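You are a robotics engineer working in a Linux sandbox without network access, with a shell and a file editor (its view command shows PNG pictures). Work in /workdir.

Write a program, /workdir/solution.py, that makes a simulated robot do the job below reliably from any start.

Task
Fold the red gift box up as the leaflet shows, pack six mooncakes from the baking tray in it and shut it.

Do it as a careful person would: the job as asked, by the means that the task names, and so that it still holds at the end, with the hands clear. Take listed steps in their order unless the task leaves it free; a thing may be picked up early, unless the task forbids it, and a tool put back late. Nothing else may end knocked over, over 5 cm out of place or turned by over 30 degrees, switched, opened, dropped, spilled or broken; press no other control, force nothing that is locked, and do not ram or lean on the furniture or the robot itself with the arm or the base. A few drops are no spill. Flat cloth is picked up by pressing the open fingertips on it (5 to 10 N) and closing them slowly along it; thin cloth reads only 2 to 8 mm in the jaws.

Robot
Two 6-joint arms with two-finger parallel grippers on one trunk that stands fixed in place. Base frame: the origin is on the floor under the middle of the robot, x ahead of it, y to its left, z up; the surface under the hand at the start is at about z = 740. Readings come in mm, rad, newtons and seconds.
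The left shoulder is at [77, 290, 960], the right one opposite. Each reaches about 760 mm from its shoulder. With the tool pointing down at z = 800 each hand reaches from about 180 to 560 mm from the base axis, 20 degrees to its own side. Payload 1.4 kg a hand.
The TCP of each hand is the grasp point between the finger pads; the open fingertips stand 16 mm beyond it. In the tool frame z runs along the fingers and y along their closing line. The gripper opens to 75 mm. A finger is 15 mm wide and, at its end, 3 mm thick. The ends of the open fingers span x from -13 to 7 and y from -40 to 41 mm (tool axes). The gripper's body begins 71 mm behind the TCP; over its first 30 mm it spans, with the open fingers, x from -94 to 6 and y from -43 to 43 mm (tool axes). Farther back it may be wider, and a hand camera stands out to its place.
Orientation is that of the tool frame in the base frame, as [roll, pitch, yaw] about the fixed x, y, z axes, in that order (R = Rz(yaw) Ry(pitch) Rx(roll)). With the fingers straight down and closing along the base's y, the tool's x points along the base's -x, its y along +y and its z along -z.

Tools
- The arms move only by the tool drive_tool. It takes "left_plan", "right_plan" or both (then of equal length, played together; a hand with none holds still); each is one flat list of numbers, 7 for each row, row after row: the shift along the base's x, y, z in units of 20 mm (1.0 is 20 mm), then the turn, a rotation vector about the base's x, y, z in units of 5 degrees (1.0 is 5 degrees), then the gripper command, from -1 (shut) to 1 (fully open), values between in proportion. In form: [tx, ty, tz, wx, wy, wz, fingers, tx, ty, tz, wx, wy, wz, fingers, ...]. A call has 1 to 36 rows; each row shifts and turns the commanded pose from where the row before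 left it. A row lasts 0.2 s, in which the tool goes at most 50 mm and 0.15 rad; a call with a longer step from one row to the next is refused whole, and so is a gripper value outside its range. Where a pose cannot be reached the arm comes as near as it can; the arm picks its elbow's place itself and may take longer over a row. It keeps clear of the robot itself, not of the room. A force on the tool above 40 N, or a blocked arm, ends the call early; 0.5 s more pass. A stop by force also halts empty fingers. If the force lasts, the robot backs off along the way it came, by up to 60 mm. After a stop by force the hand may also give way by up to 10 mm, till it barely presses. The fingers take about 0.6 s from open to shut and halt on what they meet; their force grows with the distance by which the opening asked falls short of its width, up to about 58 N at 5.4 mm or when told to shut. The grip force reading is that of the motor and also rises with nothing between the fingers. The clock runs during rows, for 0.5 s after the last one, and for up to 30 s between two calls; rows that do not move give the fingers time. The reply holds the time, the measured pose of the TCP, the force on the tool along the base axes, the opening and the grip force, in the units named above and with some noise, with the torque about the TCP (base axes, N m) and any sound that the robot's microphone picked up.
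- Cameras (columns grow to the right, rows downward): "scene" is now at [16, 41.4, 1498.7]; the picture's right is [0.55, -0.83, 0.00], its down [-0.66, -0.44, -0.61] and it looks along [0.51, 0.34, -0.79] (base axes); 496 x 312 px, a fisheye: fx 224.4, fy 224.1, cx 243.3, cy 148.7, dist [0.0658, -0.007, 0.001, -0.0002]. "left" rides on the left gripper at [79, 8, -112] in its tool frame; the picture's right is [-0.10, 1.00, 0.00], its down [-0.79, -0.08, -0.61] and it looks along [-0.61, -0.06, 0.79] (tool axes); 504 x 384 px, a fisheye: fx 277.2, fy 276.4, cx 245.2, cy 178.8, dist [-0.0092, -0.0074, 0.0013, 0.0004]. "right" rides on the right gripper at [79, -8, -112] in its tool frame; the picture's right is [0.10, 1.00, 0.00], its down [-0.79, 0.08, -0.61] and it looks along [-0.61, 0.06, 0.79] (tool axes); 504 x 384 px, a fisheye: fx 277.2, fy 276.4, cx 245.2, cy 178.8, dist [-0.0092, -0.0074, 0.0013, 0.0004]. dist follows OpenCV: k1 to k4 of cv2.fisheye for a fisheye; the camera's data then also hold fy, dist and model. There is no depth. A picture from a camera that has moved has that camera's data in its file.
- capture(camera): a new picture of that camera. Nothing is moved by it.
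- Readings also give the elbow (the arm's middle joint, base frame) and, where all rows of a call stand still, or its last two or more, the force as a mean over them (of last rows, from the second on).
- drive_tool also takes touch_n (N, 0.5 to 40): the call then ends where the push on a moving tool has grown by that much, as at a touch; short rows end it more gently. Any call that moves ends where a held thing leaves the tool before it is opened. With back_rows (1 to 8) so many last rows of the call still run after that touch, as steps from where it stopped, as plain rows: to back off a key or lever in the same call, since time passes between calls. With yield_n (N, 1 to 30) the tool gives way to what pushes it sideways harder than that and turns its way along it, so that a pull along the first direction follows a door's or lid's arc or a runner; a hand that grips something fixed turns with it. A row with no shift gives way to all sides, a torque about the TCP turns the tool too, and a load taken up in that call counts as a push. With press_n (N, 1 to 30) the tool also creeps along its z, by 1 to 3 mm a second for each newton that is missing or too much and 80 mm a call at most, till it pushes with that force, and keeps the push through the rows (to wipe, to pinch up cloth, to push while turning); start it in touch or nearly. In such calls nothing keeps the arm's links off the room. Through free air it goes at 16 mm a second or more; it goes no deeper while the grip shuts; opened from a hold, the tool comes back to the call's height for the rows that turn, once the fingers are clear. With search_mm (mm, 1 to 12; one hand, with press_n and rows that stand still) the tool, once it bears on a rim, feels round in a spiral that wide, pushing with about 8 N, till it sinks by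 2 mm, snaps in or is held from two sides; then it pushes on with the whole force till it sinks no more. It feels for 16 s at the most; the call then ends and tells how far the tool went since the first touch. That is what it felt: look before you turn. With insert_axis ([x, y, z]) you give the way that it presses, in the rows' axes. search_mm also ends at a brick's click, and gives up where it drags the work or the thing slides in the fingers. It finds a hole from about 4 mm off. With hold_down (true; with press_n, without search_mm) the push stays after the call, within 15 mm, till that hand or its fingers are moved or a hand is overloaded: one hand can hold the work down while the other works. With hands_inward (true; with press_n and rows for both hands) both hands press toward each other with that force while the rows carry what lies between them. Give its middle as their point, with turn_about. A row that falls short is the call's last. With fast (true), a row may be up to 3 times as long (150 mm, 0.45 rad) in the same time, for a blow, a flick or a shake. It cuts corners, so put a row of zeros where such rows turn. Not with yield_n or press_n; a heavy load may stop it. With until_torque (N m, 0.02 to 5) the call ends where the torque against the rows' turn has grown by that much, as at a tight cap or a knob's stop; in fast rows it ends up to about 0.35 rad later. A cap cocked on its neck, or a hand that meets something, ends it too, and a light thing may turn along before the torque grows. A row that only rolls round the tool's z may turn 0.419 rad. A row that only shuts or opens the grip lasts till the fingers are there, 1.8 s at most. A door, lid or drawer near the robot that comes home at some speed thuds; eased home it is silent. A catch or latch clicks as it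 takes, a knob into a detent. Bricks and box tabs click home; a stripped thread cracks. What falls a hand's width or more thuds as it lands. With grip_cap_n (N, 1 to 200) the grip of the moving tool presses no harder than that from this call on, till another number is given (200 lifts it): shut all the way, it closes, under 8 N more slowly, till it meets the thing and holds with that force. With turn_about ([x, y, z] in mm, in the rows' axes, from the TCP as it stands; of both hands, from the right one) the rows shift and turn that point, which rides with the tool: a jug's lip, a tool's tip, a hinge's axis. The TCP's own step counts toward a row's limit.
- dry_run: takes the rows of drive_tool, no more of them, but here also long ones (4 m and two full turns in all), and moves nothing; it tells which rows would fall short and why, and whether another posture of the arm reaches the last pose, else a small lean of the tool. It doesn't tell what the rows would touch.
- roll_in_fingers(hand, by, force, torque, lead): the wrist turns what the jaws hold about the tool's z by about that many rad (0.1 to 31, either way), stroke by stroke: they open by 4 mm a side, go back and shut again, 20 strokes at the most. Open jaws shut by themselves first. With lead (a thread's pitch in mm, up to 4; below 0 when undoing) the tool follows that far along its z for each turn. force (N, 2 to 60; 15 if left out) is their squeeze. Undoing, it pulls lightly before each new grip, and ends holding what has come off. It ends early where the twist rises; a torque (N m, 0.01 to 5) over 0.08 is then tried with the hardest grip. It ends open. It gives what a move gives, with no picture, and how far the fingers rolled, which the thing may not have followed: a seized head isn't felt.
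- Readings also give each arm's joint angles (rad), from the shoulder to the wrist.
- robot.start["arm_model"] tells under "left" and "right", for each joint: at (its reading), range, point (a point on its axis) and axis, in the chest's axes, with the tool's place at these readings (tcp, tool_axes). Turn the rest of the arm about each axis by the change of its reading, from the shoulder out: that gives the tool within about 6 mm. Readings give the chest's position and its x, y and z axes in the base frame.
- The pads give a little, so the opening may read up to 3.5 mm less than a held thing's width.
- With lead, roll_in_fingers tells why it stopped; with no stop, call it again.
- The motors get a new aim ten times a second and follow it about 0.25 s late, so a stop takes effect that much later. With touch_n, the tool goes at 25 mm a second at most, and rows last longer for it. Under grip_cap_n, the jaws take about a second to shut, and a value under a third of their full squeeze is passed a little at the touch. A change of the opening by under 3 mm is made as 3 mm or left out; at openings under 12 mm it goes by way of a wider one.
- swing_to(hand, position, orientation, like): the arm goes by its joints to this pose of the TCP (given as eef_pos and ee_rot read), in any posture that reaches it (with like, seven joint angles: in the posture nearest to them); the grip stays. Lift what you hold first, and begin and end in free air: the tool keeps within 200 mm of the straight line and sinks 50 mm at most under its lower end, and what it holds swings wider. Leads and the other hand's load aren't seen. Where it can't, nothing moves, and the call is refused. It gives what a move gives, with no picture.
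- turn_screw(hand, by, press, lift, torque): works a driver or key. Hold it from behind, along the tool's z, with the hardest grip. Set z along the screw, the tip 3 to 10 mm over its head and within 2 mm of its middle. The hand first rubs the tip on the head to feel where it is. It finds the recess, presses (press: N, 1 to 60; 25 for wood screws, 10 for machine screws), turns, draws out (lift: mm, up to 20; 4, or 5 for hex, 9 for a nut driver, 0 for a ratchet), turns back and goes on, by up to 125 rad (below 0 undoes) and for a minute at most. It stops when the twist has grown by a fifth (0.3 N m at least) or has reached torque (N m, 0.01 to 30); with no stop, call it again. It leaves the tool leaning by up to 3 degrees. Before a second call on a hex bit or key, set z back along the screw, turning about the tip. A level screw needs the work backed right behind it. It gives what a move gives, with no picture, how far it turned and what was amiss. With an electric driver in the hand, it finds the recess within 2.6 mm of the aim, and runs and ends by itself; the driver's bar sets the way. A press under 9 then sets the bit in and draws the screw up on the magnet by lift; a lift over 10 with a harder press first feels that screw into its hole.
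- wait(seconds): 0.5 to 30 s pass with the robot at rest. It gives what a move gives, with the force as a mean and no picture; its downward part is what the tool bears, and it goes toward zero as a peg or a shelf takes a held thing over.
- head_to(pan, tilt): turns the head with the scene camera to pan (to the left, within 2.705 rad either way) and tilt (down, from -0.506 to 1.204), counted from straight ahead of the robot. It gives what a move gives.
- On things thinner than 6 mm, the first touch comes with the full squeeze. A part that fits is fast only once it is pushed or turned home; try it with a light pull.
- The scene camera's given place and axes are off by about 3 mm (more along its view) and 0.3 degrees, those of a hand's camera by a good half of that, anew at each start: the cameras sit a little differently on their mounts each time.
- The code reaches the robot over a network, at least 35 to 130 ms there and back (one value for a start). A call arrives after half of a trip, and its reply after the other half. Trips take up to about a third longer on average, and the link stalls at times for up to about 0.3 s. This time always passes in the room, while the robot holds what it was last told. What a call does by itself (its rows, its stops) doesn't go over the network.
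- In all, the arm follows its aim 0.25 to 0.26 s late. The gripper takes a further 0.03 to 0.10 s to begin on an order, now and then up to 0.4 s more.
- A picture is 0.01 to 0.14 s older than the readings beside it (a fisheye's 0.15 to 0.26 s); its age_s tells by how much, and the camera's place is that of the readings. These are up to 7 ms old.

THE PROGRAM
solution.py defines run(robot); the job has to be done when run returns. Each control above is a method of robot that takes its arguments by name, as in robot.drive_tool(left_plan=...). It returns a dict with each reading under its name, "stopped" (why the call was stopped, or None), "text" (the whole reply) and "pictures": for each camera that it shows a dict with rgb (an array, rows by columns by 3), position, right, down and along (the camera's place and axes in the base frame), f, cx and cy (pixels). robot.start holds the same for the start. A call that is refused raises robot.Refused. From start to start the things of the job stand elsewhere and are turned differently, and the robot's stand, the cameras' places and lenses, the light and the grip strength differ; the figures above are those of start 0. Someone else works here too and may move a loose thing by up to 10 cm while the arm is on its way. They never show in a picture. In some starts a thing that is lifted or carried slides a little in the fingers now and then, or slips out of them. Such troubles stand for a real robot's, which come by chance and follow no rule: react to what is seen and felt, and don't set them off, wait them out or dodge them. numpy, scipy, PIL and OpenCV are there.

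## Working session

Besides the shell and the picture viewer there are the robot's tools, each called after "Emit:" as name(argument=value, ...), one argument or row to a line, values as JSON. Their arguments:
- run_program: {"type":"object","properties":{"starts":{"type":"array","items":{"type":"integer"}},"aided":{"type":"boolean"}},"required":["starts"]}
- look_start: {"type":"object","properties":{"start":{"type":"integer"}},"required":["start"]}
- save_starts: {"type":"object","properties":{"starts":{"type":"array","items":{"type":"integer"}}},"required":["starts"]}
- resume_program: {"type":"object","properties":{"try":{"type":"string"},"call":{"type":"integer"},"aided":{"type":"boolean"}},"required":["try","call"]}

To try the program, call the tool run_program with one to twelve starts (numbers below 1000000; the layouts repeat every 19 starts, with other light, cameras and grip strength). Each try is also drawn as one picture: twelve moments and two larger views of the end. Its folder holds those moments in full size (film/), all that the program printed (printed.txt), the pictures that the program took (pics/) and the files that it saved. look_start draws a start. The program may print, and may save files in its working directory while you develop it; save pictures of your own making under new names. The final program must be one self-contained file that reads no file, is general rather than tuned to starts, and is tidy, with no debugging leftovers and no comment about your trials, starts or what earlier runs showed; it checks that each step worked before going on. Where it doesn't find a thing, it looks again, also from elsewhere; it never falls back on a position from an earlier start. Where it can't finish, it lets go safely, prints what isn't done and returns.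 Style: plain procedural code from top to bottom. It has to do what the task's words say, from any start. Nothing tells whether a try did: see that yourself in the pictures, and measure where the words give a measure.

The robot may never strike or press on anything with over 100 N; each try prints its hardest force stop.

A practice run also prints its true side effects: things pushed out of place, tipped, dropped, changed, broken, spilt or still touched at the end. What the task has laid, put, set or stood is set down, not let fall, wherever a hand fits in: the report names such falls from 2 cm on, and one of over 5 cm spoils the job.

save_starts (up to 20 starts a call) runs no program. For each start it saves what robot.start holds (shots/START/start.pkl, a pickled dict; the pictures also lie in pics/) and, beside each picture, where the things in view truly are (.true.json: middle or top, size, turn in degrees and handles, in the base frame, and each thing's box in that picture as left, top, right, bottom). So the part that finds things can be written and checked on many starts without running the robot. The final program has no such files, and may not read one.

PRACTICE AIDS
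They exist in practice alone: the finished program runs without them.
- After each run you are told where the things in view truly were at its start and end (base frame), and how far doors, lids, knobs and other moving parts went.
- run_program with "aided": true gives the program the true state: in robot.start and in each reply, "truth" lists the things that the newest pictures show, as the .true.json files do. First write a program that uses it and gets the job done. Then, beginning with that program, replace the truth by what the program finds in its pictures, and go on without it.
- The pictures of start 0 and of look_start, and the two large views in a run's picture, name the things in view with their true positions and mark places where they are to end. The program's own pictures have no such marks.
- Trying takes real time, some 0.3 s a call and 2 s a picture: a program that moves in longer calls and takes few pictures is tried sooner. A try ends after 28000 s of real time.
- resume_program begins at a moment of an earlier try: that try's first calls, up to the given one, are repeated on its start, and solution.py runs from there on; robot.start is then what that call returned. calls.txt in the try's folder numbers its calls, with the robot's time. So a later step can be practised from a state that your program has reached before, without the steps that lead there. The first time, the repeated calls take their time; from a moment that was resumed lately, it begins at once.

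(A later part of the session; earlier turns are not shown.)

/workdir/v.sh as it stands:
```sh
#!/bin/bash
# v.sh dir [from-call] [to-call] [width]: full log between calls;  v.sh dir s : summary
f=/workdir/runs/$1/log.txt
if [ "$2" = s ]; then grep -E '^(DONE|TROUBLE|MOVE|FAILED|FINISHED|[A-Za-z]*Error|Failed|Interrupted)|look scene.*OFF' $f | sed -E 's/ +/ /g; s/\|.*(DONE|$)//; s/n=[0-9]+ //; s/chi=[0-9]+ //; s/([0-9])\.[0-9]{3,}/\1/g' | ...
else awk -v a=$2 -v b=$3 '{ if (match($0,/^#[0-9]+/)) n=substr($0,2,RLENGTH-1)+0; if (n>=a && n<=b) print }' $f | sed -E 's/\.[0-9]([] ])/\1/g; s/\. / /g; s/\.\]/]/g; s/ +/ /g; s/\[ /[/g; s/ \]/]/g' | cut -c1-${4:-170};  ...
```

```bash
cd /workdir; f() { ./v.sh $1 $2 $3 ${4:-200} | grep -v "^   place\|^ alt\|^ place" | sed -E 's/box=\[[^]]*\]//; s/ gap [0-9. ]*\|/ |/; s/ t=[0-9]+//; s/OFF.*\|/|/'; }; f 080_start3 136 164 | tail -n 22; echo; f 080_start3 203 243 | awk 'NR%2==1' | sed 's/lbe=-2//'
```

```text
#144 l tip [123 89 39] e [0 -6 25] [16] F [-1 2 9] |  rs=86 lbe=9 rbe=-11 rfe=-11 
#145 l tip [123 88 40] e [1 -6 35] [16] F [3 0 12] |  rs=86 lbe=9 rbe=-11 rfe=-11 
#146 l tip [123 88 40] e [3 -6 35] [16] F [3 1 11] |  rs=86 lbe=9 rbe=-11 rfe=-11 
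#147 l tip [123 74 34] e [7 -8 29] [31] F [8 4 11] |  rs=86 lbe=10 back=-7 rbe=-11 rfe=-11 lid=5 front=2 
#148 l tip [122 75 34] e [9 -10 29] [31] F [4 1 11] |  rs=86 lbe=10 back=-6 rbe=-11 rfe=-11 lid=5 front=2 
#149 l tip [122 75 34] e [11 -11 29] [31] F [5 2 11] |  rs=86 lbe=9 back=-6 rbe=-11 rfe=-11 lid=5 
#150 l tip [121 74 33] e [18 -1 28] [47] F [2 3 8] |  lbe=9 rs=86 back=-6 rbe=-11 rfe=-11 lid=4 
#151 l tip [122 74 33] e [18 -4 28] [47] F [-0 3 9] |  lbe=9 rs=86 back=-6 rbe=-11 rfe=-11 lid=4 
#152 l tip [122 74 33] e [18 -5 28] [47] F [4 4 10] |  lbe=8 rs=86 back=-6 rbe=-11 rfe=-11 lid=4 
#153 l tip [123 74 33] e [29 3 28] [62] F [1 6 10] |  lbe=8 rs=86 back=-6 rbe=-11 rfe=-11 lid=4 
#154 l tip [124 74 34] e [27 4 28] [62] F [7 6 8] |  lbe=8 rs=86 back=-5 rbe=-11 rfe=-11 lid=4 
#155 l tip [124 74 33] e [26 5 28] [62] F [7 7 9] |  lbe=8 rs=86 back=-5 rbe=-11 rfe=-11 lid=4 
#156 l tip [124 72 33] e [38 10 28] [78] F [9 9 10] |  rs=86 lbe=7 back=-5 rbe=-11 rfe=-11 lid=4 
#157 l tip [124 72 34] e [34 16 28] [78] F [3 8 11] |  rs=86 lbe=7 back=-5 rbe=-11 rfe=-11 lid=4 
#158 l tip [124 72 34] e [33 22 29] [78] F [7 9 12] |  rs=86 lbe=7 back=-5 rbe=-11 rfe=-11 lid=4 
#159 l tip [123 69 34] e [43 27 29] [94] F [10 7 12] |  rs=86 lbe=6 back=-4 rbe=-11 lid=3 rfe=-11 
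#160 l tip [108 64 20] e 0 F [-0 -0 -0] gap 0 39 stopped in row 1 (right hand): the force on the tool passed its limit at 40 N (the readings are from after the stop); the commanded pose is now t
TROUBLE a stroke was cut short
#161 l tip [124 72 95] e [5 -0 6] [] F [-5 0 -1] |  rs=86 lbe=-1 rbe=-11 rfe=-11 ['stops so far: 1, the hardest at 40 N']
#162 l tip [-35 251 253] e [6 0 9] [] F [2 0 1] |  rs=86 rbe=-11 rfe=-11 ['stops so far: 1, the hardest at 40 N']
#163 r tip [-13 -78 62] e [-6 -3 -9] [] F [-0 -1 -2] |  rs=86 rfe=-11 rbe=-11 ['stops so far: 1, the hardest at 40 N']
#164 r tip [-124 -479 239] e [-3 -3 -5] [] F [1 0 0] |  lbe=-1 ['stops so far: 1, the hardest at 40 N']

#204 l tip [-118 110 25] e [3 -0 11] [-5] F [-0 -1 1] |  lfe=1 rs=69 rfe=-9 rbe=-10 ['stops so far: 1, the hardest at 40 N']
#206 l tip [-122 97 18] e [2 -1 10] [10] F [0 1 -0] |  lfe=14 rs=69 rfe=-9 rbe=-10 ls=92 ['stops so far: 1, the hardest at 40 N']
#208 l tip [-124 89 9] e [-5 14 4] [40] F [0 7 -0] |  lfe=21 rs=69 rfe=-9 rbe=-10 ls=95 ['stops so far: 1, the hardest at 40 N']
#210 l tip [-125 87 11] e [-6 13 2] [40] F [-0 5 -2] |  lfe=22 rs=69 rfe=-9 rbe=-10 ls=95 ['stops so far: 1, the hardest at 40 N']
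#212 l tip [-123 83 15] e [-9 24 5] [55] F [0 10 6] |  lfe=24 rs=70 front=-4 top=3 rfe=-9 rbe=-10 ls=102 ['stops so far: 1, the hardest at 40 N']
#214 l tip [-123 81 16] e [-14 30 8] [70] F [-1 11 5] |  lfe=25 rs=73 front=-9 top=6 rfe=-9 rbe=-9 ls=111 ['stops so far: 1, the hardest at 40 N']
#216 l tip [-124 79 15] e [-17 29 10] [70] F [-4 9 12] |  lfe=25 rs=73 front=-10 top=7 rfe=-9 rbe=-9 ls=112 ['stops so far: 1, the hardest at 40 N']
#218 l tip [-121 88 21] e [-35 44 16] [85] F [-8 8 14] |  lfe=26 rs=74 front=-12 top=9 rfe=-9 rbe=-8 ls=116 ['stops so far: 1, the hardest at 40 N']
#220 l tip [-119 92 23] e [-49 50 18] [100] F [-7 3 25] |  lfe=25 rs=74 front=-12 top=9 rfe=-9 rbe=-8 ls=116 ['stops so far: 1, the hardest at 40 N']
#222 l tip [-118 92 24] e [-56 51 18] [100] F [-14 5 24] |  lfe=25 rs=74 front=-12 top=9 rfe=-9 rbe=-7 ls=116 ['stops so far: 1, the hardest at 40 N']
#224 l tip [-119 98 29] e [-69 54 24] [115] F [-13 3 19] |  lfe=25 rs=74 front=-10 top=7 rfe=-9 rbe=-8 ls=113 ['stops so far: 1, the hardest at 40 N']
#226 l tip [-101 106 31] e [-62 57 26] [130] F [-12 3 14] |  lfe=24 rs=73 rfe=-9 rbe=-8 front=-6 top=5 ls=107 ['stops so far: 1, the hardest at 40 N']
#228 l tip [-101 107 31] e [-62 57 26] [130] F [-11 4 15] |  lfe=24 rs=73 rfe=-9 rbe=-8 front=-6 top=5 ls=106 ['stops so far: 1, the hardest at 40 N']
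#230 l tip [-99 115 31] e [-70 58 26] [145] F [-12 3 17] |  lfe=24 rs=73 rfe=-9 rbe=-8 ls=95 ['stops so far: 1, the hardest at 40 N']
#232 l tip [-99 116 31] e [-77 48 26] [160] F [-13 -1 21] |  lfe=24 rs=73 rfe=-9 rbe=-8 ls=95 ['stops so far: 1, the hardest at 40 N']
#234 l tip [-99 116 31] e [-78 48 26] [160] F [-12 -0 19] |  lfe=24 rs=73 rfe=-9 rbe=-8 ls=95 ['stops so far: 1, the hardest at 40 N']
#236 l tip [-99 116 31] e [-78 48 26] [160] F [-12 -0 20] |  lfe=24 rs=73 rfe=-9 rbe=-8 ls=95 ['stops so far: 1, the hardest at 40 N']
wait  lfe=25 rs=73 rfe=-9 rbe=-8 ls=95
#240 r tip [-3 -69 91] e [-3 -3 -8] [] F [0 -0 -1] |  rs=73 lfe=24 rfe=-9 rbe=-8 ['stops so far: 1, the hardest at 40 N']
#243 r tip [-110 -478 238] e [-3 -2 -5] [] F [2 -0 0] |  lfe=24 ['stops so far: 1, the hardest at 40 N']
DONE folding the left front ear in call 244 t 435 | ls=87 lfe=24 
PLAN 0 sweep r (-123, -143) z[0 0 -0]x[-0 -0 -0] hold ((0, 66),) z[0 0 -1]x[-1 0 0]
```

```bash
cd /workdir/src; wc -l *.py; cat build.sh; cat p1_base.py
```

```text
    77 dev.py
   239 p1_base.py
   115 p2_belief.py
   144 p3_move.py
   394 p4_vision.py
   282 p5_plan.py
   460 p6_strokes.py
   295 p7_steps.py
   263 p8_top.py
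    29 x1.py
    20 x10.py
    30 x11.py
    21 x12.py
    12 x13.py
    26 x14.py
    14 x2.py
    23 x3.py
    11 x4.py
    27 x5.py
    14 x6.py
    23 x7.py
    16 x8.py
     4 x9.py
    73 xc.py
  2612 total
#!/bin/bash
cd /workdir/src; cat p1_base.py p2_belief.py p3_move.py p4_vision.py $( ls p[5-8]_*.py 2>/dev/null ) dev.py "$@" > ../solution.py; python3 -m py_compile ../solution.py
"""Fold the red gift box, pack six mooncakes from the tray in it and shut it.

Lengths are in mm.  The box frame has its origin on the table under the middle of the box's
floor, u (x) toward the lid, v (y) to the left and z up.  Poses are 4 x 4 matrices.
"""
from functools import partial
from itertools import repeat
from types import SimpleNamespace

import cv2
import numpy as np
from scipy.ndimage import gaussian_filter, map_coordinates
from scipy.spatial.distance import cdist
from scipy.spatial.transform import Rotation

HANDS = ("left", "right")
TABLE = 740.0
X, Y, Z = np.eye(3)
CUBE = np.array([(x, y, z) for x in (-1, 1) for y in (-1, 1) for z in (-1, 1)])


class Failed(Exception):
    """A step did not work out and cannot be repaired."""


class Interrupted(Exception):
    """A stroke cannot go on as planned, but may be tried anew."""


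# ---------------------------------------------------------------- geometry

def unit(v):
    v = np.asarray(v, float)
    return v / (np.linalg.norm(v, axis=-1, keepdims=True) + 1e-12)


def turn(axis, degrees):
    """Rotation matrix about a unit axis."""
    x, y, z = axis
    k = np.array([[0, -z, y], [z, 0, -x], [-y, x, 0]])
    a = np.radians(degrees)
    return np.eye(3) + np.sin(a) * k + (1 - np.cos(a)) * k @ k


def from_rotvec(w):
    """Rotation matrix of a rotation vector given in degrees."""
    return turn(unit(w), np.linalg.norm(w))


def to_rotvec(rot):
    """Rotation vector of a matrix, in degrees."""
    s = np.array([rot[2, 1] - rot[1, 2], rot[0, 2] - rot[2, 0], rot[1, 0] - rot[0, 1]]) / 2
    c = (np.trace(rot) - 1) / 2
    if c < -0.9:
        return Rotation.from_matrix(rot).as_rotvec(degrees=True)
    return unit(s) * np.degrees(np.arctan2(np.linalg.norm(s), c))


def pose(rot=np.eye(3), place=(0, 0, 0)):
    t = np.eye(4)
    t[:3, :3], t[:3, 3] = rot, place
    return t


def inverse(t):
    return pose(t[:3, :3].T, -t[:3, :3].T @ t[:3, 3])


def carry(t, points):
    return np.asarray(points, float) @ t[:3, :3].T + t[:3, 3]


def about(point, axis, degrees):
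    """The motion that turns about the line through a point."""
    rot = turn(axis, degrees)
    return pose(rot, point - rot @ point)


def shifted(t, by):
    return pose(t[:3, :3], t[:3, 3] + by)


def nudged(t, step):
    """Shift a pose by step[:3] and turn it about its own origin by step[3:]."""
    return pose(from_rotvec(step[3:]) @ t[:3, :3], t[:3, 3] + step[:3])


def difference(a, b):
    """The step that nudges pose b into pose a."""
    return np.r_[a[:3, 3] - b[:3, 3], to_rotvec(a[:3, :3] @ b[:3, :3].T)]


# ---------------------------------------------------------------- the arms

JOINTS = [0, 1, 3, 4, 5, 6]
TIP = 16.0
DOWN = np.diag([-1.0, 1.0, -1.0])
SHOULDER, UPPER_ARM, FOREARM, CRANK, WRIST, HAND, HAND_SIDE = 20.0, 264.0, 245.0, 60.0, 74.0, 166.3, 44.0


def arm_from(hand, model, chest):
    """An arm with all its joints at zero: a point and the axis of each joint, and the tool's pose."""
    s = 1 if hand == "left" else -1
    base = np.array([*model["point"][0][:2], model["point"][1][2]]) + chest
    links = [0 * X, SHOULDER * X, UPPER_ARM * Z, FOREARM * Z - CRANK * X, WRIST * Z, 0 * X]
    points = base + np.cumsum(links, 0)
    return SimpleNamespace(side=s, base=base, range=np.degrees(model["range"])[JOINTS], points=points,
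                           axes=np.array([-s * Z, Y, Y, Y, -s * X, Y]),
                           tool=pose(turn(X, 90 * s), points[5] + (HAND_SIDE, -s * HAND, 0)))


def chain(arm, q):
    """Tool pose, and a point and the axis of each joint, at joint angles q (degrees)."""
    rot, shift = np.eye(3), np.zeros(3)
    points, axes = np.empty((6, 3)), np.empty((6, 3))
    for i in range(6):
        points[i], axes[i] = rot @ arm.points[i] + shift, rot @ arm.axes[i]
        rot = rot @ turn(arm.axes[i], q[i])
        shift = points[i] - rot @ arm.points[i]
    return pose(rot, shift) @ arm.tool, points, axes


def joints_for(arm, tool):
    """Joint angles for a tool pose or an array of them.  They may lie outside the joints' ranges."""
    x, z = tool[..., :3, 0], tool[..., :3, 2]
    wrist = tool[..., :3, 3] - HAND * z - HAND_SIDE * x - arm.base
    out = unit(wrist * (1, 1, 0))
    pitch = np.arctan2((z * out).sum(-1), z[..., 2]) % (2 * np.pi)
    swing = np.arccos(np.clip(-arm.side * (z * np.cross(Z, out)).sum(-1), -1, 1))
    up = np.cos(pitch)[..., None] * out - np.sin(pitch)[..., None] * Z
    roll = np.arctan2(-arm.side * (np.cross(up, x) * z).sum(-1), (up * x).sum(-1))
    ahead, high = (wrist * out).sum(-1) - SHOULDER - WRIST * np.sin(pitch), wrist[..., 2] - WRIST * np.cos(pitch)
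    fore = np.hypot(FOREARM, CRANK)
    c = (ahead ** 2 + high ** 2 - UPPER_ARM ** 2 - fore ** 2) / (2 * UPPER_ARM * fore)
    bend = np.arccos(np.clip(c, -1, 1)) - np.maximum(c - 1, 0)
    shoulder = np.arctan2(ahead, high) - np.arctan2(fore * np.sin(bend), UPPER_ARM + fore * np.cos(bend))
    elbow = bend + np.arctan2(CRANK, FOREARM)
    pan = -arm.side * np.arctan2(out[..., 1], out[..., 0])
    return np.degrees(np.stack([pan, shoulder, elbow, pitch - shoulder - elbow, swing, roll], -1))


def slack(arm, q):
    """By how many degrees the joints stay off their stops, and the elbow off a stretched arm."""
    low = np.maximum(arm.range[:, 0], (-180, -180, 25, -180, 10, -180))
    high = np.minimum(arm.range[:, 1], (180, 180, 180, 180, 170, 180))
    return np.minimum(q - low, high - q).min(-1)


def weight_on_joints(tool, points, axes):
    """Rough torque of the arm's own weight about each joint, N m."""
    centres = [(points[1] + points[2]) / 2, (points[2] + points[3]) / 2, points[4], (points[5] + tool[:3, 3]) / 2]
    torque = np.zeros(6)
    for centre, mass, last in zip(centres, (1.4, 1.0, 0.8, 0.8), (2, 3, 4, 6)):
        arm = centre - points[:last]
        torque[:last] -= 9.81e-3 * mass * (axes[:last, 0] * arm[:, 1] - axes[:last, 1] * arm[:, 0])
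    return torque


# What an arm's readings hide: joint offsets, sag, play, an offset of the tool, an offset of the
# whole arm, the seat of the camera, and a remainder that changes from pose to pose.
OFFSET, SAG, PLAY, TOOL, STAND, SEAT, REST = (slice(6 * i, 6 * i + 6) for i in range(7))
ARM_SPREAD = np.r_[1.2, 1, 1.5, 2, 1.2, 2,  0, 0.06, 0.12, 0.5, 0.5, 0.5,  [0.08] * 6,  3, 3, 4, 0.3, 0.3, 0.8,
                   3, 3, 3, 0.3, 0.5, 0.3,  1.5, 1.5, 1.5, 0.2, 0.2, 0.2,  0.7, 0.7, 0.5, 0.12, 0.12, 0.12]
ARM_USUAL = np.zeros(42)
ARM_USUAL[SAG] = 0, 0.06, 0.05, 0.5, 0.6, 0.6


def true_tool(arm, q, read, sense, hidden):
    """Where the tool really is when it reads so, its joints having last turned in this sense."""
    tool, points, axes = chain(arm, q)
    bent = chain(arm, q + hidden[OFFSET] + hidden[SAG] * weight_on_joints(tool, points, axes) + hidden[PLAY] * sense)[0]
    real = nudged(read, difference(bent, tool)) @ nudged(np.eye(4), hidden[TOOL])
    middle = np.array([350, 130, TABLE])
    real = shifted(nudged(np.eye(4), hidden[STAND]) @ shifted(real, -middle), middle)
    return nudged(real, hidden[REST])


def gripper_parts(gap):
    """Convex pieces of the gripper in the tool frame: two fingers in two pieces each, body, wrist, camera."""
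    def slab(x0, x1, y0, y1, z):
        return [(x, y, z) for x in (x0, x1) for y in (y0, y1)]
    parts = []
    for s in (1, -1):
        y = s * gap / 2
        knuckle = slab(-28, 6, y, y + s * 7, -13)
        parts.append(slab(-6, 6, y, y + s * 2, TIP) + knuckle)
        parts.append(knuckle + slab(-62, 6, y, y + s * 22, -50) + slab(-94, 6, y, y + s * 23, -70))
    parts.append(slab(-94, 6, -43, 43, -62) + slab(-94, 6, -43, 43, -95))
    parts.append(slab(-78, -10, -34, 34, -95) + slab(-78, -10, -34, 34, -200))
    parts.append(slab(64, 98, -22, 22, -100) + slab(64, 98, -22, 22, -135) + slab(-15, -10, -6, 6, -130))
    return [np.array(p, float) for p in parts]


# ---------------------------------------------------------------- the box

CARD = 3.0


def both_ways(half):
    return half + [(u, -v) for u, v in half[::-1]]


def blank_panels():
    """Each panel of the flat blank: its parent, a point and the axis of its crease, its outline."""
    panels = {
        "floor": (None, (0, 0), Y, both_ways([(-76.5, 101.5), (76.5, 101.5)])),
        "front": ("floor", (-76.5, 0), Y, both_ways([(-125.5, 103), (-76.5, 103)])),
        "top": ("front", (-125.5, 0), Y, both_ways([(-132.4, 99), (-125.5, 99)])),
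        "inner": ("top", (-132.4, 0), Y, both_ways([(-179, 38.5), (-182, 39.5), (-182, 71), (-179, 73), (-179, 96.3), (-132.4, 99)])),
        "back": ("floor", (76.5, 0), -Y, both_ways([(76.5, 102), (125.7, 102)])),
        "lid": ("back", (125.7, 0), -Y, both_ways([(125.7, 97), (270, 97)])),
        "flap": ("lid", (270, 0), -Y, both_ways([(270, 91.8), (311, 81)])),
    }
    for name, s in (("left", 1), ("right", -1)):
        sided = {
            "side": ("floor", (0, 101.5), s * X, [(-73.3, 101.5), (-73.3, 151.2), (73.3, 151.2), (73.3, 101.5)]),
            "front ear": (name + " side", (-73.3, 127), Y, [(-73.3, 105), (-132.3, 105), (-132.3, 139.5), (-110, 149.2), (-73.3, 149.2)]),
            "back ear": (name + " side", (73.3, 127), -Y, [(73.3, 105), (73.3, 149.2), (108, 149.2), (130.4, 139.5), (130.4, 105)]),
            "wing": ("lid", (198, 97), s * X, [(132.5, 97), (133.5, 102), (139.4, 110.7), (147.5, 120.2), (162, 130.4),
                                               (178.7, 138.6), (247.4, 138.6), (263.5, 97)]),
        }
        for part, (parent, (u, v), axis, outline) in sided.items():
            panels[f"{name} {part}"] = (parent, (u, s * v), axis, [(a, s * b) for a, b in outline][::s])
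    return {name: SimpleNamespace(parent=parent, pivot=np.array([*pivot, CARD / 2]), axis=axis, outline=np.array(outline, float))
            for name, (parent, pivot, axis, outline) in panels.items()}


PANELS = blank_panels()
CREASES = list(PANELS)[1:]


def panel_poses(angles):
    """For each panel, the motion from the flat blank to its place, with creases bent by these angles."""
    poses = {"floor": np.eye(4)}
    for name in CREASES:
        p = PANELS[name]
        poses[name] = poses[p.parent] @ about(p.pivot, p.axis, angles.get(name, 0.0))
    return poses
```

```bash
cd /workdir/src; cat p2_belief.py p3_move.py
```

```text
# ---------------------------------------------------------------- what the program knows

# One Gaussian belief holds the box's pose, its creases, the seat of the head's camera and what
# each arm's readings hide.  Every picture refines it.
BOX, BENDS, HEAD = slice(0, 6), slice(6, 20), slice(20, 26)
ARMS = {"left": slice(26, 68), "right": slice(68, 110)}
SHAPE = ["x", "y", "z", "roll", "pitch", "yaw", *CREASES]
S = SimpleNamespace()
FLEX = 0.09


def begin(robot):
    S.robot, S.now = robot, robot.start
    S.arm = {h: arm_from(h, robot.start["arm_model"][h], np.array(robot.start["chest position"])) for h in HANDS}
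    S.aim = {h: read_pose(h) for h in HANDS}
    S.gap = {h: S.now[h + "_finger_gap"] for h in HANDS}
    S.sense = {h: np.zeros(6) for h in HANDS}
    S.goal = {h: None for h in HANDS}
    S.blocks, S.things, S.cakes, S.packed, S.clicks, S.setbacks = {}, {}, {}, [], 0, 0
    S.mean = np.r_[350, 150, TABLE, np.zeros(23), ARM_USUAL, ARM_USUAL]
    S.cov = np.diag(np.r_[100, 100, 0.05, 0.01, 0.01, 45, [0.3] * 14, 2.5, 2.5, 4, 0.3, 0.3, 0.3, ARM_SPREAD, ARM_SPREAD] ** 2)


def read_pose(hand):
    return pose(Rotation.from_euler("xyz", S.now[hand + "_ee_rot"]).as_matrix(), S.now[hand + "_eef_pos"])


def read_joints(hand):
    return joints_for(S.arm[hand], read_pose(hand))


def tool_pose(hand):
    """The true pose of the tool.  Under load the links flex by a share of what the joints give."""
    arm, q = S.arm[hand], read_joints(hand)
    strain = joints_for(arm, S.aim[hand]) - q
    strain -= np.clip(strain, -1, 1)
    flexed = nudged(read_pose(hand), difference(chain(arm, q - FLEX * strain)[0], chain(arm, q)[0]))
    return true_tool(arm, q, flexed, S.sense[hand], S.mean[ARMS[hand]])


def box_pose(values=None):
    x, y, z, roll, pitch, yaw = S.mean[BOX] if values is None else values
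    return pose(turn(Z, yaw) @ from_rotvec([roll, pitch, 0]), (x, y, z))


def bends():
    return dict(zip(CREASES, S.mean[BENDS]))


def box_place():
    """The box's x, y and yaw."""
    return S.mean[[0, 1, 5]]


def expect(changes, spread):
    """Replace some entries of the belief by fresh guesses."""
    for name, value in changes.items():
        index = SHAPE.index(name)
        S.cov[index, :] = S.cov[:, index] = 0
        S.mean[index], S.cov[index, index] = value, (spread / 2 if name == "yaw" else spread) ** 2


def shape_with(changes):
    """The box's pose and creases as believed, but for these changes."""
    return np.array([changes.get(name, value) for name, value in zip(SHAPE, S.mean)])


def doubt(name, by):
    """Grow less sure of one entry of the belief, up to a limit."""
    index = SHAPE.index(name)
    S.cov[index, index] += np.clip(64 - S.cov[index, index], 0, by ** 2)


def box_may_have_moved(by):
    for name, spread in (("x", by), ("y", by), ("yaw", by / 2.5)):
        doubt(name, spread)


def take_reply(reply):
    """Note new readings.  The pose-dependent remainder of an arm's error fades as the arm moves."""
    before = {h: read_joints(h) for h in HANDS}
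    S.now = reply
    S.clicks += str(reply.get("heard")).count("click")
    for h in HANDS:
        moved = read_joints(h) - before[h]
        S.sense[h] = np.clip(S.sense[h] + moved / 0.3, -1, 1)
        keep = np.exp(-np.linalg.norm(moved) / 40)
        rest = np.arange(110)[ARMS[h]][REST]
        S.mean[rest] *= keep
        S.cov[rest, :] *= keep
        S.cov[:, rest] *= keep
        S.cov[rest, rest] += (1 - keep ** 2) * ARM_SPREAD[REST] ** 2


def learn(error, spread):
    """Update the belief by one measurement: error() tells how far the belief is off it."""
    mean, now = S.mean, error()
    slope = np.zeros(len(mean))
    for i, step in enumerate(0.05 * np.eye(len(mean))):
        S.mean = mean + step
        slope[i] = (error() - now) / 0.05
    gain = S.cov @ slope / (slope @ S.cov @ slope + spread ** 2)
    S.mean, S.cov = mean - gain * now, S.cov - np.outer(gain, slope @ S.cov)


def fingertips(hand):
    """The true corners of both fingers' ends."""
    half = S.now[hand + "_finger_gap"] / 2
    return carry(tool_pose(hand), [(x, s * y, TIP) for x in (-6, 6) for s in (1, -1) for y in (half, half + 2)])


def rests_on(hand, level):
    """Learn from a hand whose lowest fingertip bears on something this high above the table."""
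    learn(lambda: fingertips(hand)[:, 2].min() - TABLE - level, 0.8)

# ---------------------------------------------------------------- moving

LAG = np.array([0.22, 0.72, 0.55, 0.6, 0.58, 0.45])      # degrees that friction holds each joint back
GIVE = np.array([0.72, 0.72, 0.72, 5.7, 5.7, 5.7])      # degrees that each joint yields per N m


def step_to(tool, gap=None, push=(0, 0, 0), speed=110, angles=None, then=None, cost=0, guessed=False, held=0):
    """A waypoint: true tool pose, opening, force to press with there (N), speed on the way (mm/s), the creases that
    have changed by then, a function of the hand to call on arrival, how ill the pose suits its purpose, and whether
    the force is only a guess at what it takes to get there."""
    return SimpleNamespace(tool=tool, gap=gap, push=np.array(push, float), speed=speed, angles=angles or {}, then=then,
                           cost=cost, guessed=guessed, width=max(gap or 0, held))


def joints_to_reach(hand, tool):
    """The joint readings at which the tool truly has this pose."""
    arm, hidden = S.arm[hand], S.mean[ARMS[hand]]
    q = joints_for(arm, tool)
    for _ in range(2):
        read = chain(arm, q)[0]
        q = joints_for(arm, nudged(tool, difference(read, true_tool(arm, q, read, S.sense[hand], hidden))))
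    return q


def aim_for(hand, q, sense, push):
    """The pose to command so that the soft arm comes to rest at q, pressing with this force."""
    arm = S.arm[hand]
    tool, points, axes = chain(arm, q)
    torque = np.cross(axes, carry(tool, TIP * Z) - points) @ push / 1000
    return within_range(arm, q + LAG * sense + (1 + FLEX) * GIVE * torque)


def within_range(arm, q):
    return chain(arm, np.clip(q, np.maximum(arm.range[:, 0] + 1.2, (-180, -180, 17, -180, -180, -180)), arm.range[:, 1] - 1.2))[0]


def rows_through(hand, waypoints, counts):
    """Commanded poses and openings, one for each row, along the waypoints."""
    last = S.goal[hand] or step_to(tool_pose(hand))
    q, sense, gap, rows = read_joints(hand), S.sense[hand].copy(), S.gap[hand], []
    for point, count in zip(waypoints, counts):
        step, gap_end = difference(point.tool, last.tool), gap if point.gap is None else point.gap
        for t in np.arange(1, count + 1) / count:
            before, q = q, joints_to_reach(hand, nudged(last.tool, t * step))
            sense = np.clip(sense + (q - before) / 0.15, -1, 1)
            rows.append((aim_for(hand, q, sense, last.push + t * (point.push - last.push)), gap + t * (gap_end - gap)))
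        last, gap = point, gap_end
    return rows


def send(rows, **options):
    """Play rows of commanded poses and openings, given for one hand or both."""
    steps = {}
    for hand, sequence in rows.items():
        poses = [S.aim[hand]] + [aim for aim, _ in sequence]
        steps[hand] = [difference(b, a) for a, b in zip(poses, poses[1:])]
    plans = {hand: [] for hand in rows}
    for i in range(len(next(iter(rows.values())))):
        pieces = int(max(max(np.linalg.norm(s[i][:3]) / 48, np.linalg.norm(s[i][3:]) / 8.3) for s in steps.values())) + 1
        for hand in rows:
            opening = np.clip(rows[hand][i][1] / 37.5 - 1, -1, 1)
            plans[hand] += [[*(steps[hand][i][:3] / 20 / pieces), *(steps[hand][i][3:] / 5 / pieces), opening]] * pieces
    for first in range(0, len(next(iter(plans.values()))), 36):
        reply = S.robot.drive_tool(**{h + "_plan": np.ravel(p[first:first + 36]).tolist() for h, p in plans.items()}, **options)
        take_reply(reply)
        if reply["stopped"] or "out of reach" in reply["text"]:
            for hand in HANDS if reply["stopped"] else rows:
                S.aim[hand], S.goal[hand] = read_pose(hand), None
                S.gap[hand] = S.gap[hand] if reply[hand + "_grip_force"] > 2 else reply[hand + "_finger_gap"]
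            trace("drive", reply, rows)  #D
            return False
        if first + 36 < len(next(iter(plans.values()))): S.calls += 1  #D
    for hand, sequence in rows.items():
        S.aim[hand], S.gap[hand] = sequence[-1]
    trace("drive", reply, rows)  #D
    return True


def move(paths, **options):
    """Take one hand or both through their waypoints, in step with each other."""
    counts = []
    for i in range(len(next(iter(paths.values())))):
        need = 1
        for hand, path in paths.items():
            last = path[i - 1] if i else S.goal[hand] or step_to(tool_pose(hand))
            step = difference(path[i].tool, last.tool)
            gap = next((p.gap for p in path[:i][::-1] if p.gap is not None), S.gap[hand])
            squeeze = 0 if path[i].gap is None else abs(path[i].gap - gap)
            far = max(np.linalg.norm(step[:3]), 3.2 * np.linalg.norm(step[3:]), squeeze, 2 * np.linalg.norm(path[i].push - last.push))
            need = max(need, int(np.ceil(far / (0.2 * path[i].speed))))
        counts.append(need)
    rows = {hand: rows_through(hand, path, counts) for hand, path in paths.items()}
    for hand, path in paths.items():
        S.goal[hand] = path[-1]
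    return send(rows, **options)


def allowed(hand, path):
    """Ask the robot whether it would play a path, with the other arm where it is."""
    aims = [S.aim[hand]] + [aim for aim, _ in rows_through(hand, path, [1] * len(path))][:36]
    rows = [[*(difference(b, a) / (20, 20, 20, 5, 5, 5)), -1] for a, b in zip(aims, aims[1:])]
    text = S.robot.dry_run(**{hand + "_plan": np.ravel(rows).tolist()})["text"]
    S.calls += 1  #D
    if "fall short" in text: log('DRY', text[:200])  #D
    return "fall short" not in text


def go(hand, *waypoints, **options):
    return move({hand: list(waypoints)}, **options)


def push_on(hand, point):
    """Go to a waypoint with nothing in the fingers.  Card that slips off them ends a call; then both hands take up
    their push again."""
    goals = {each: [S.goal[each]] for each in HANDS if S.goal[each]}
    arrived = go(hand, point)
    for _ in range(3):
        if not arrived and "left the tool" in (S.now["stopped"] or ""):
            arrived = move({**goals, hand: [point]})
    return arrived


def settle(hand, tolerance=1.0, tries=4):
    """In free air: creep joint by joint until the tool is where it was sent."""
    arm, goal = S.arm[hand], S.goal[hand]
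    for _ in range(tries):
        if np.linalg.norm(carry(tool_pose(hand), TIP * Z) - carry(goal.tool, TIP * Z)) < tolerance:
            return
        q = read_joints(hand)
        aimed = joints_for(arm, S.aim[hand])
        error = joints_to_reach(hand, goal.tool) - q
        lead = aimed - q
        against = np.maximum(0.7 * LAG - lead * np.sign(error), 0)
        ahead = aimed + np.where(np.abs(error) > 0.06, error + against * np.sign(error), 0)
        send({hand: [(within_range(arm, ahead), S.gap[hand])] * 2})


def anchor(hand):
    """In free air: make the arm's aim known again after a call was cut short."""
    take_reply(S.robot.swing_to(hand=hand, position=list(S.now[hand + "_eef_pos"]), orientation=list(S.now[hand + "_ee_rot"]),
                                like=list(S.now[hand + "_joint angles"])))
    S.calls += 1  #D
    S.aim[hand], S.goal[hand] = read_pose(hand), None
```

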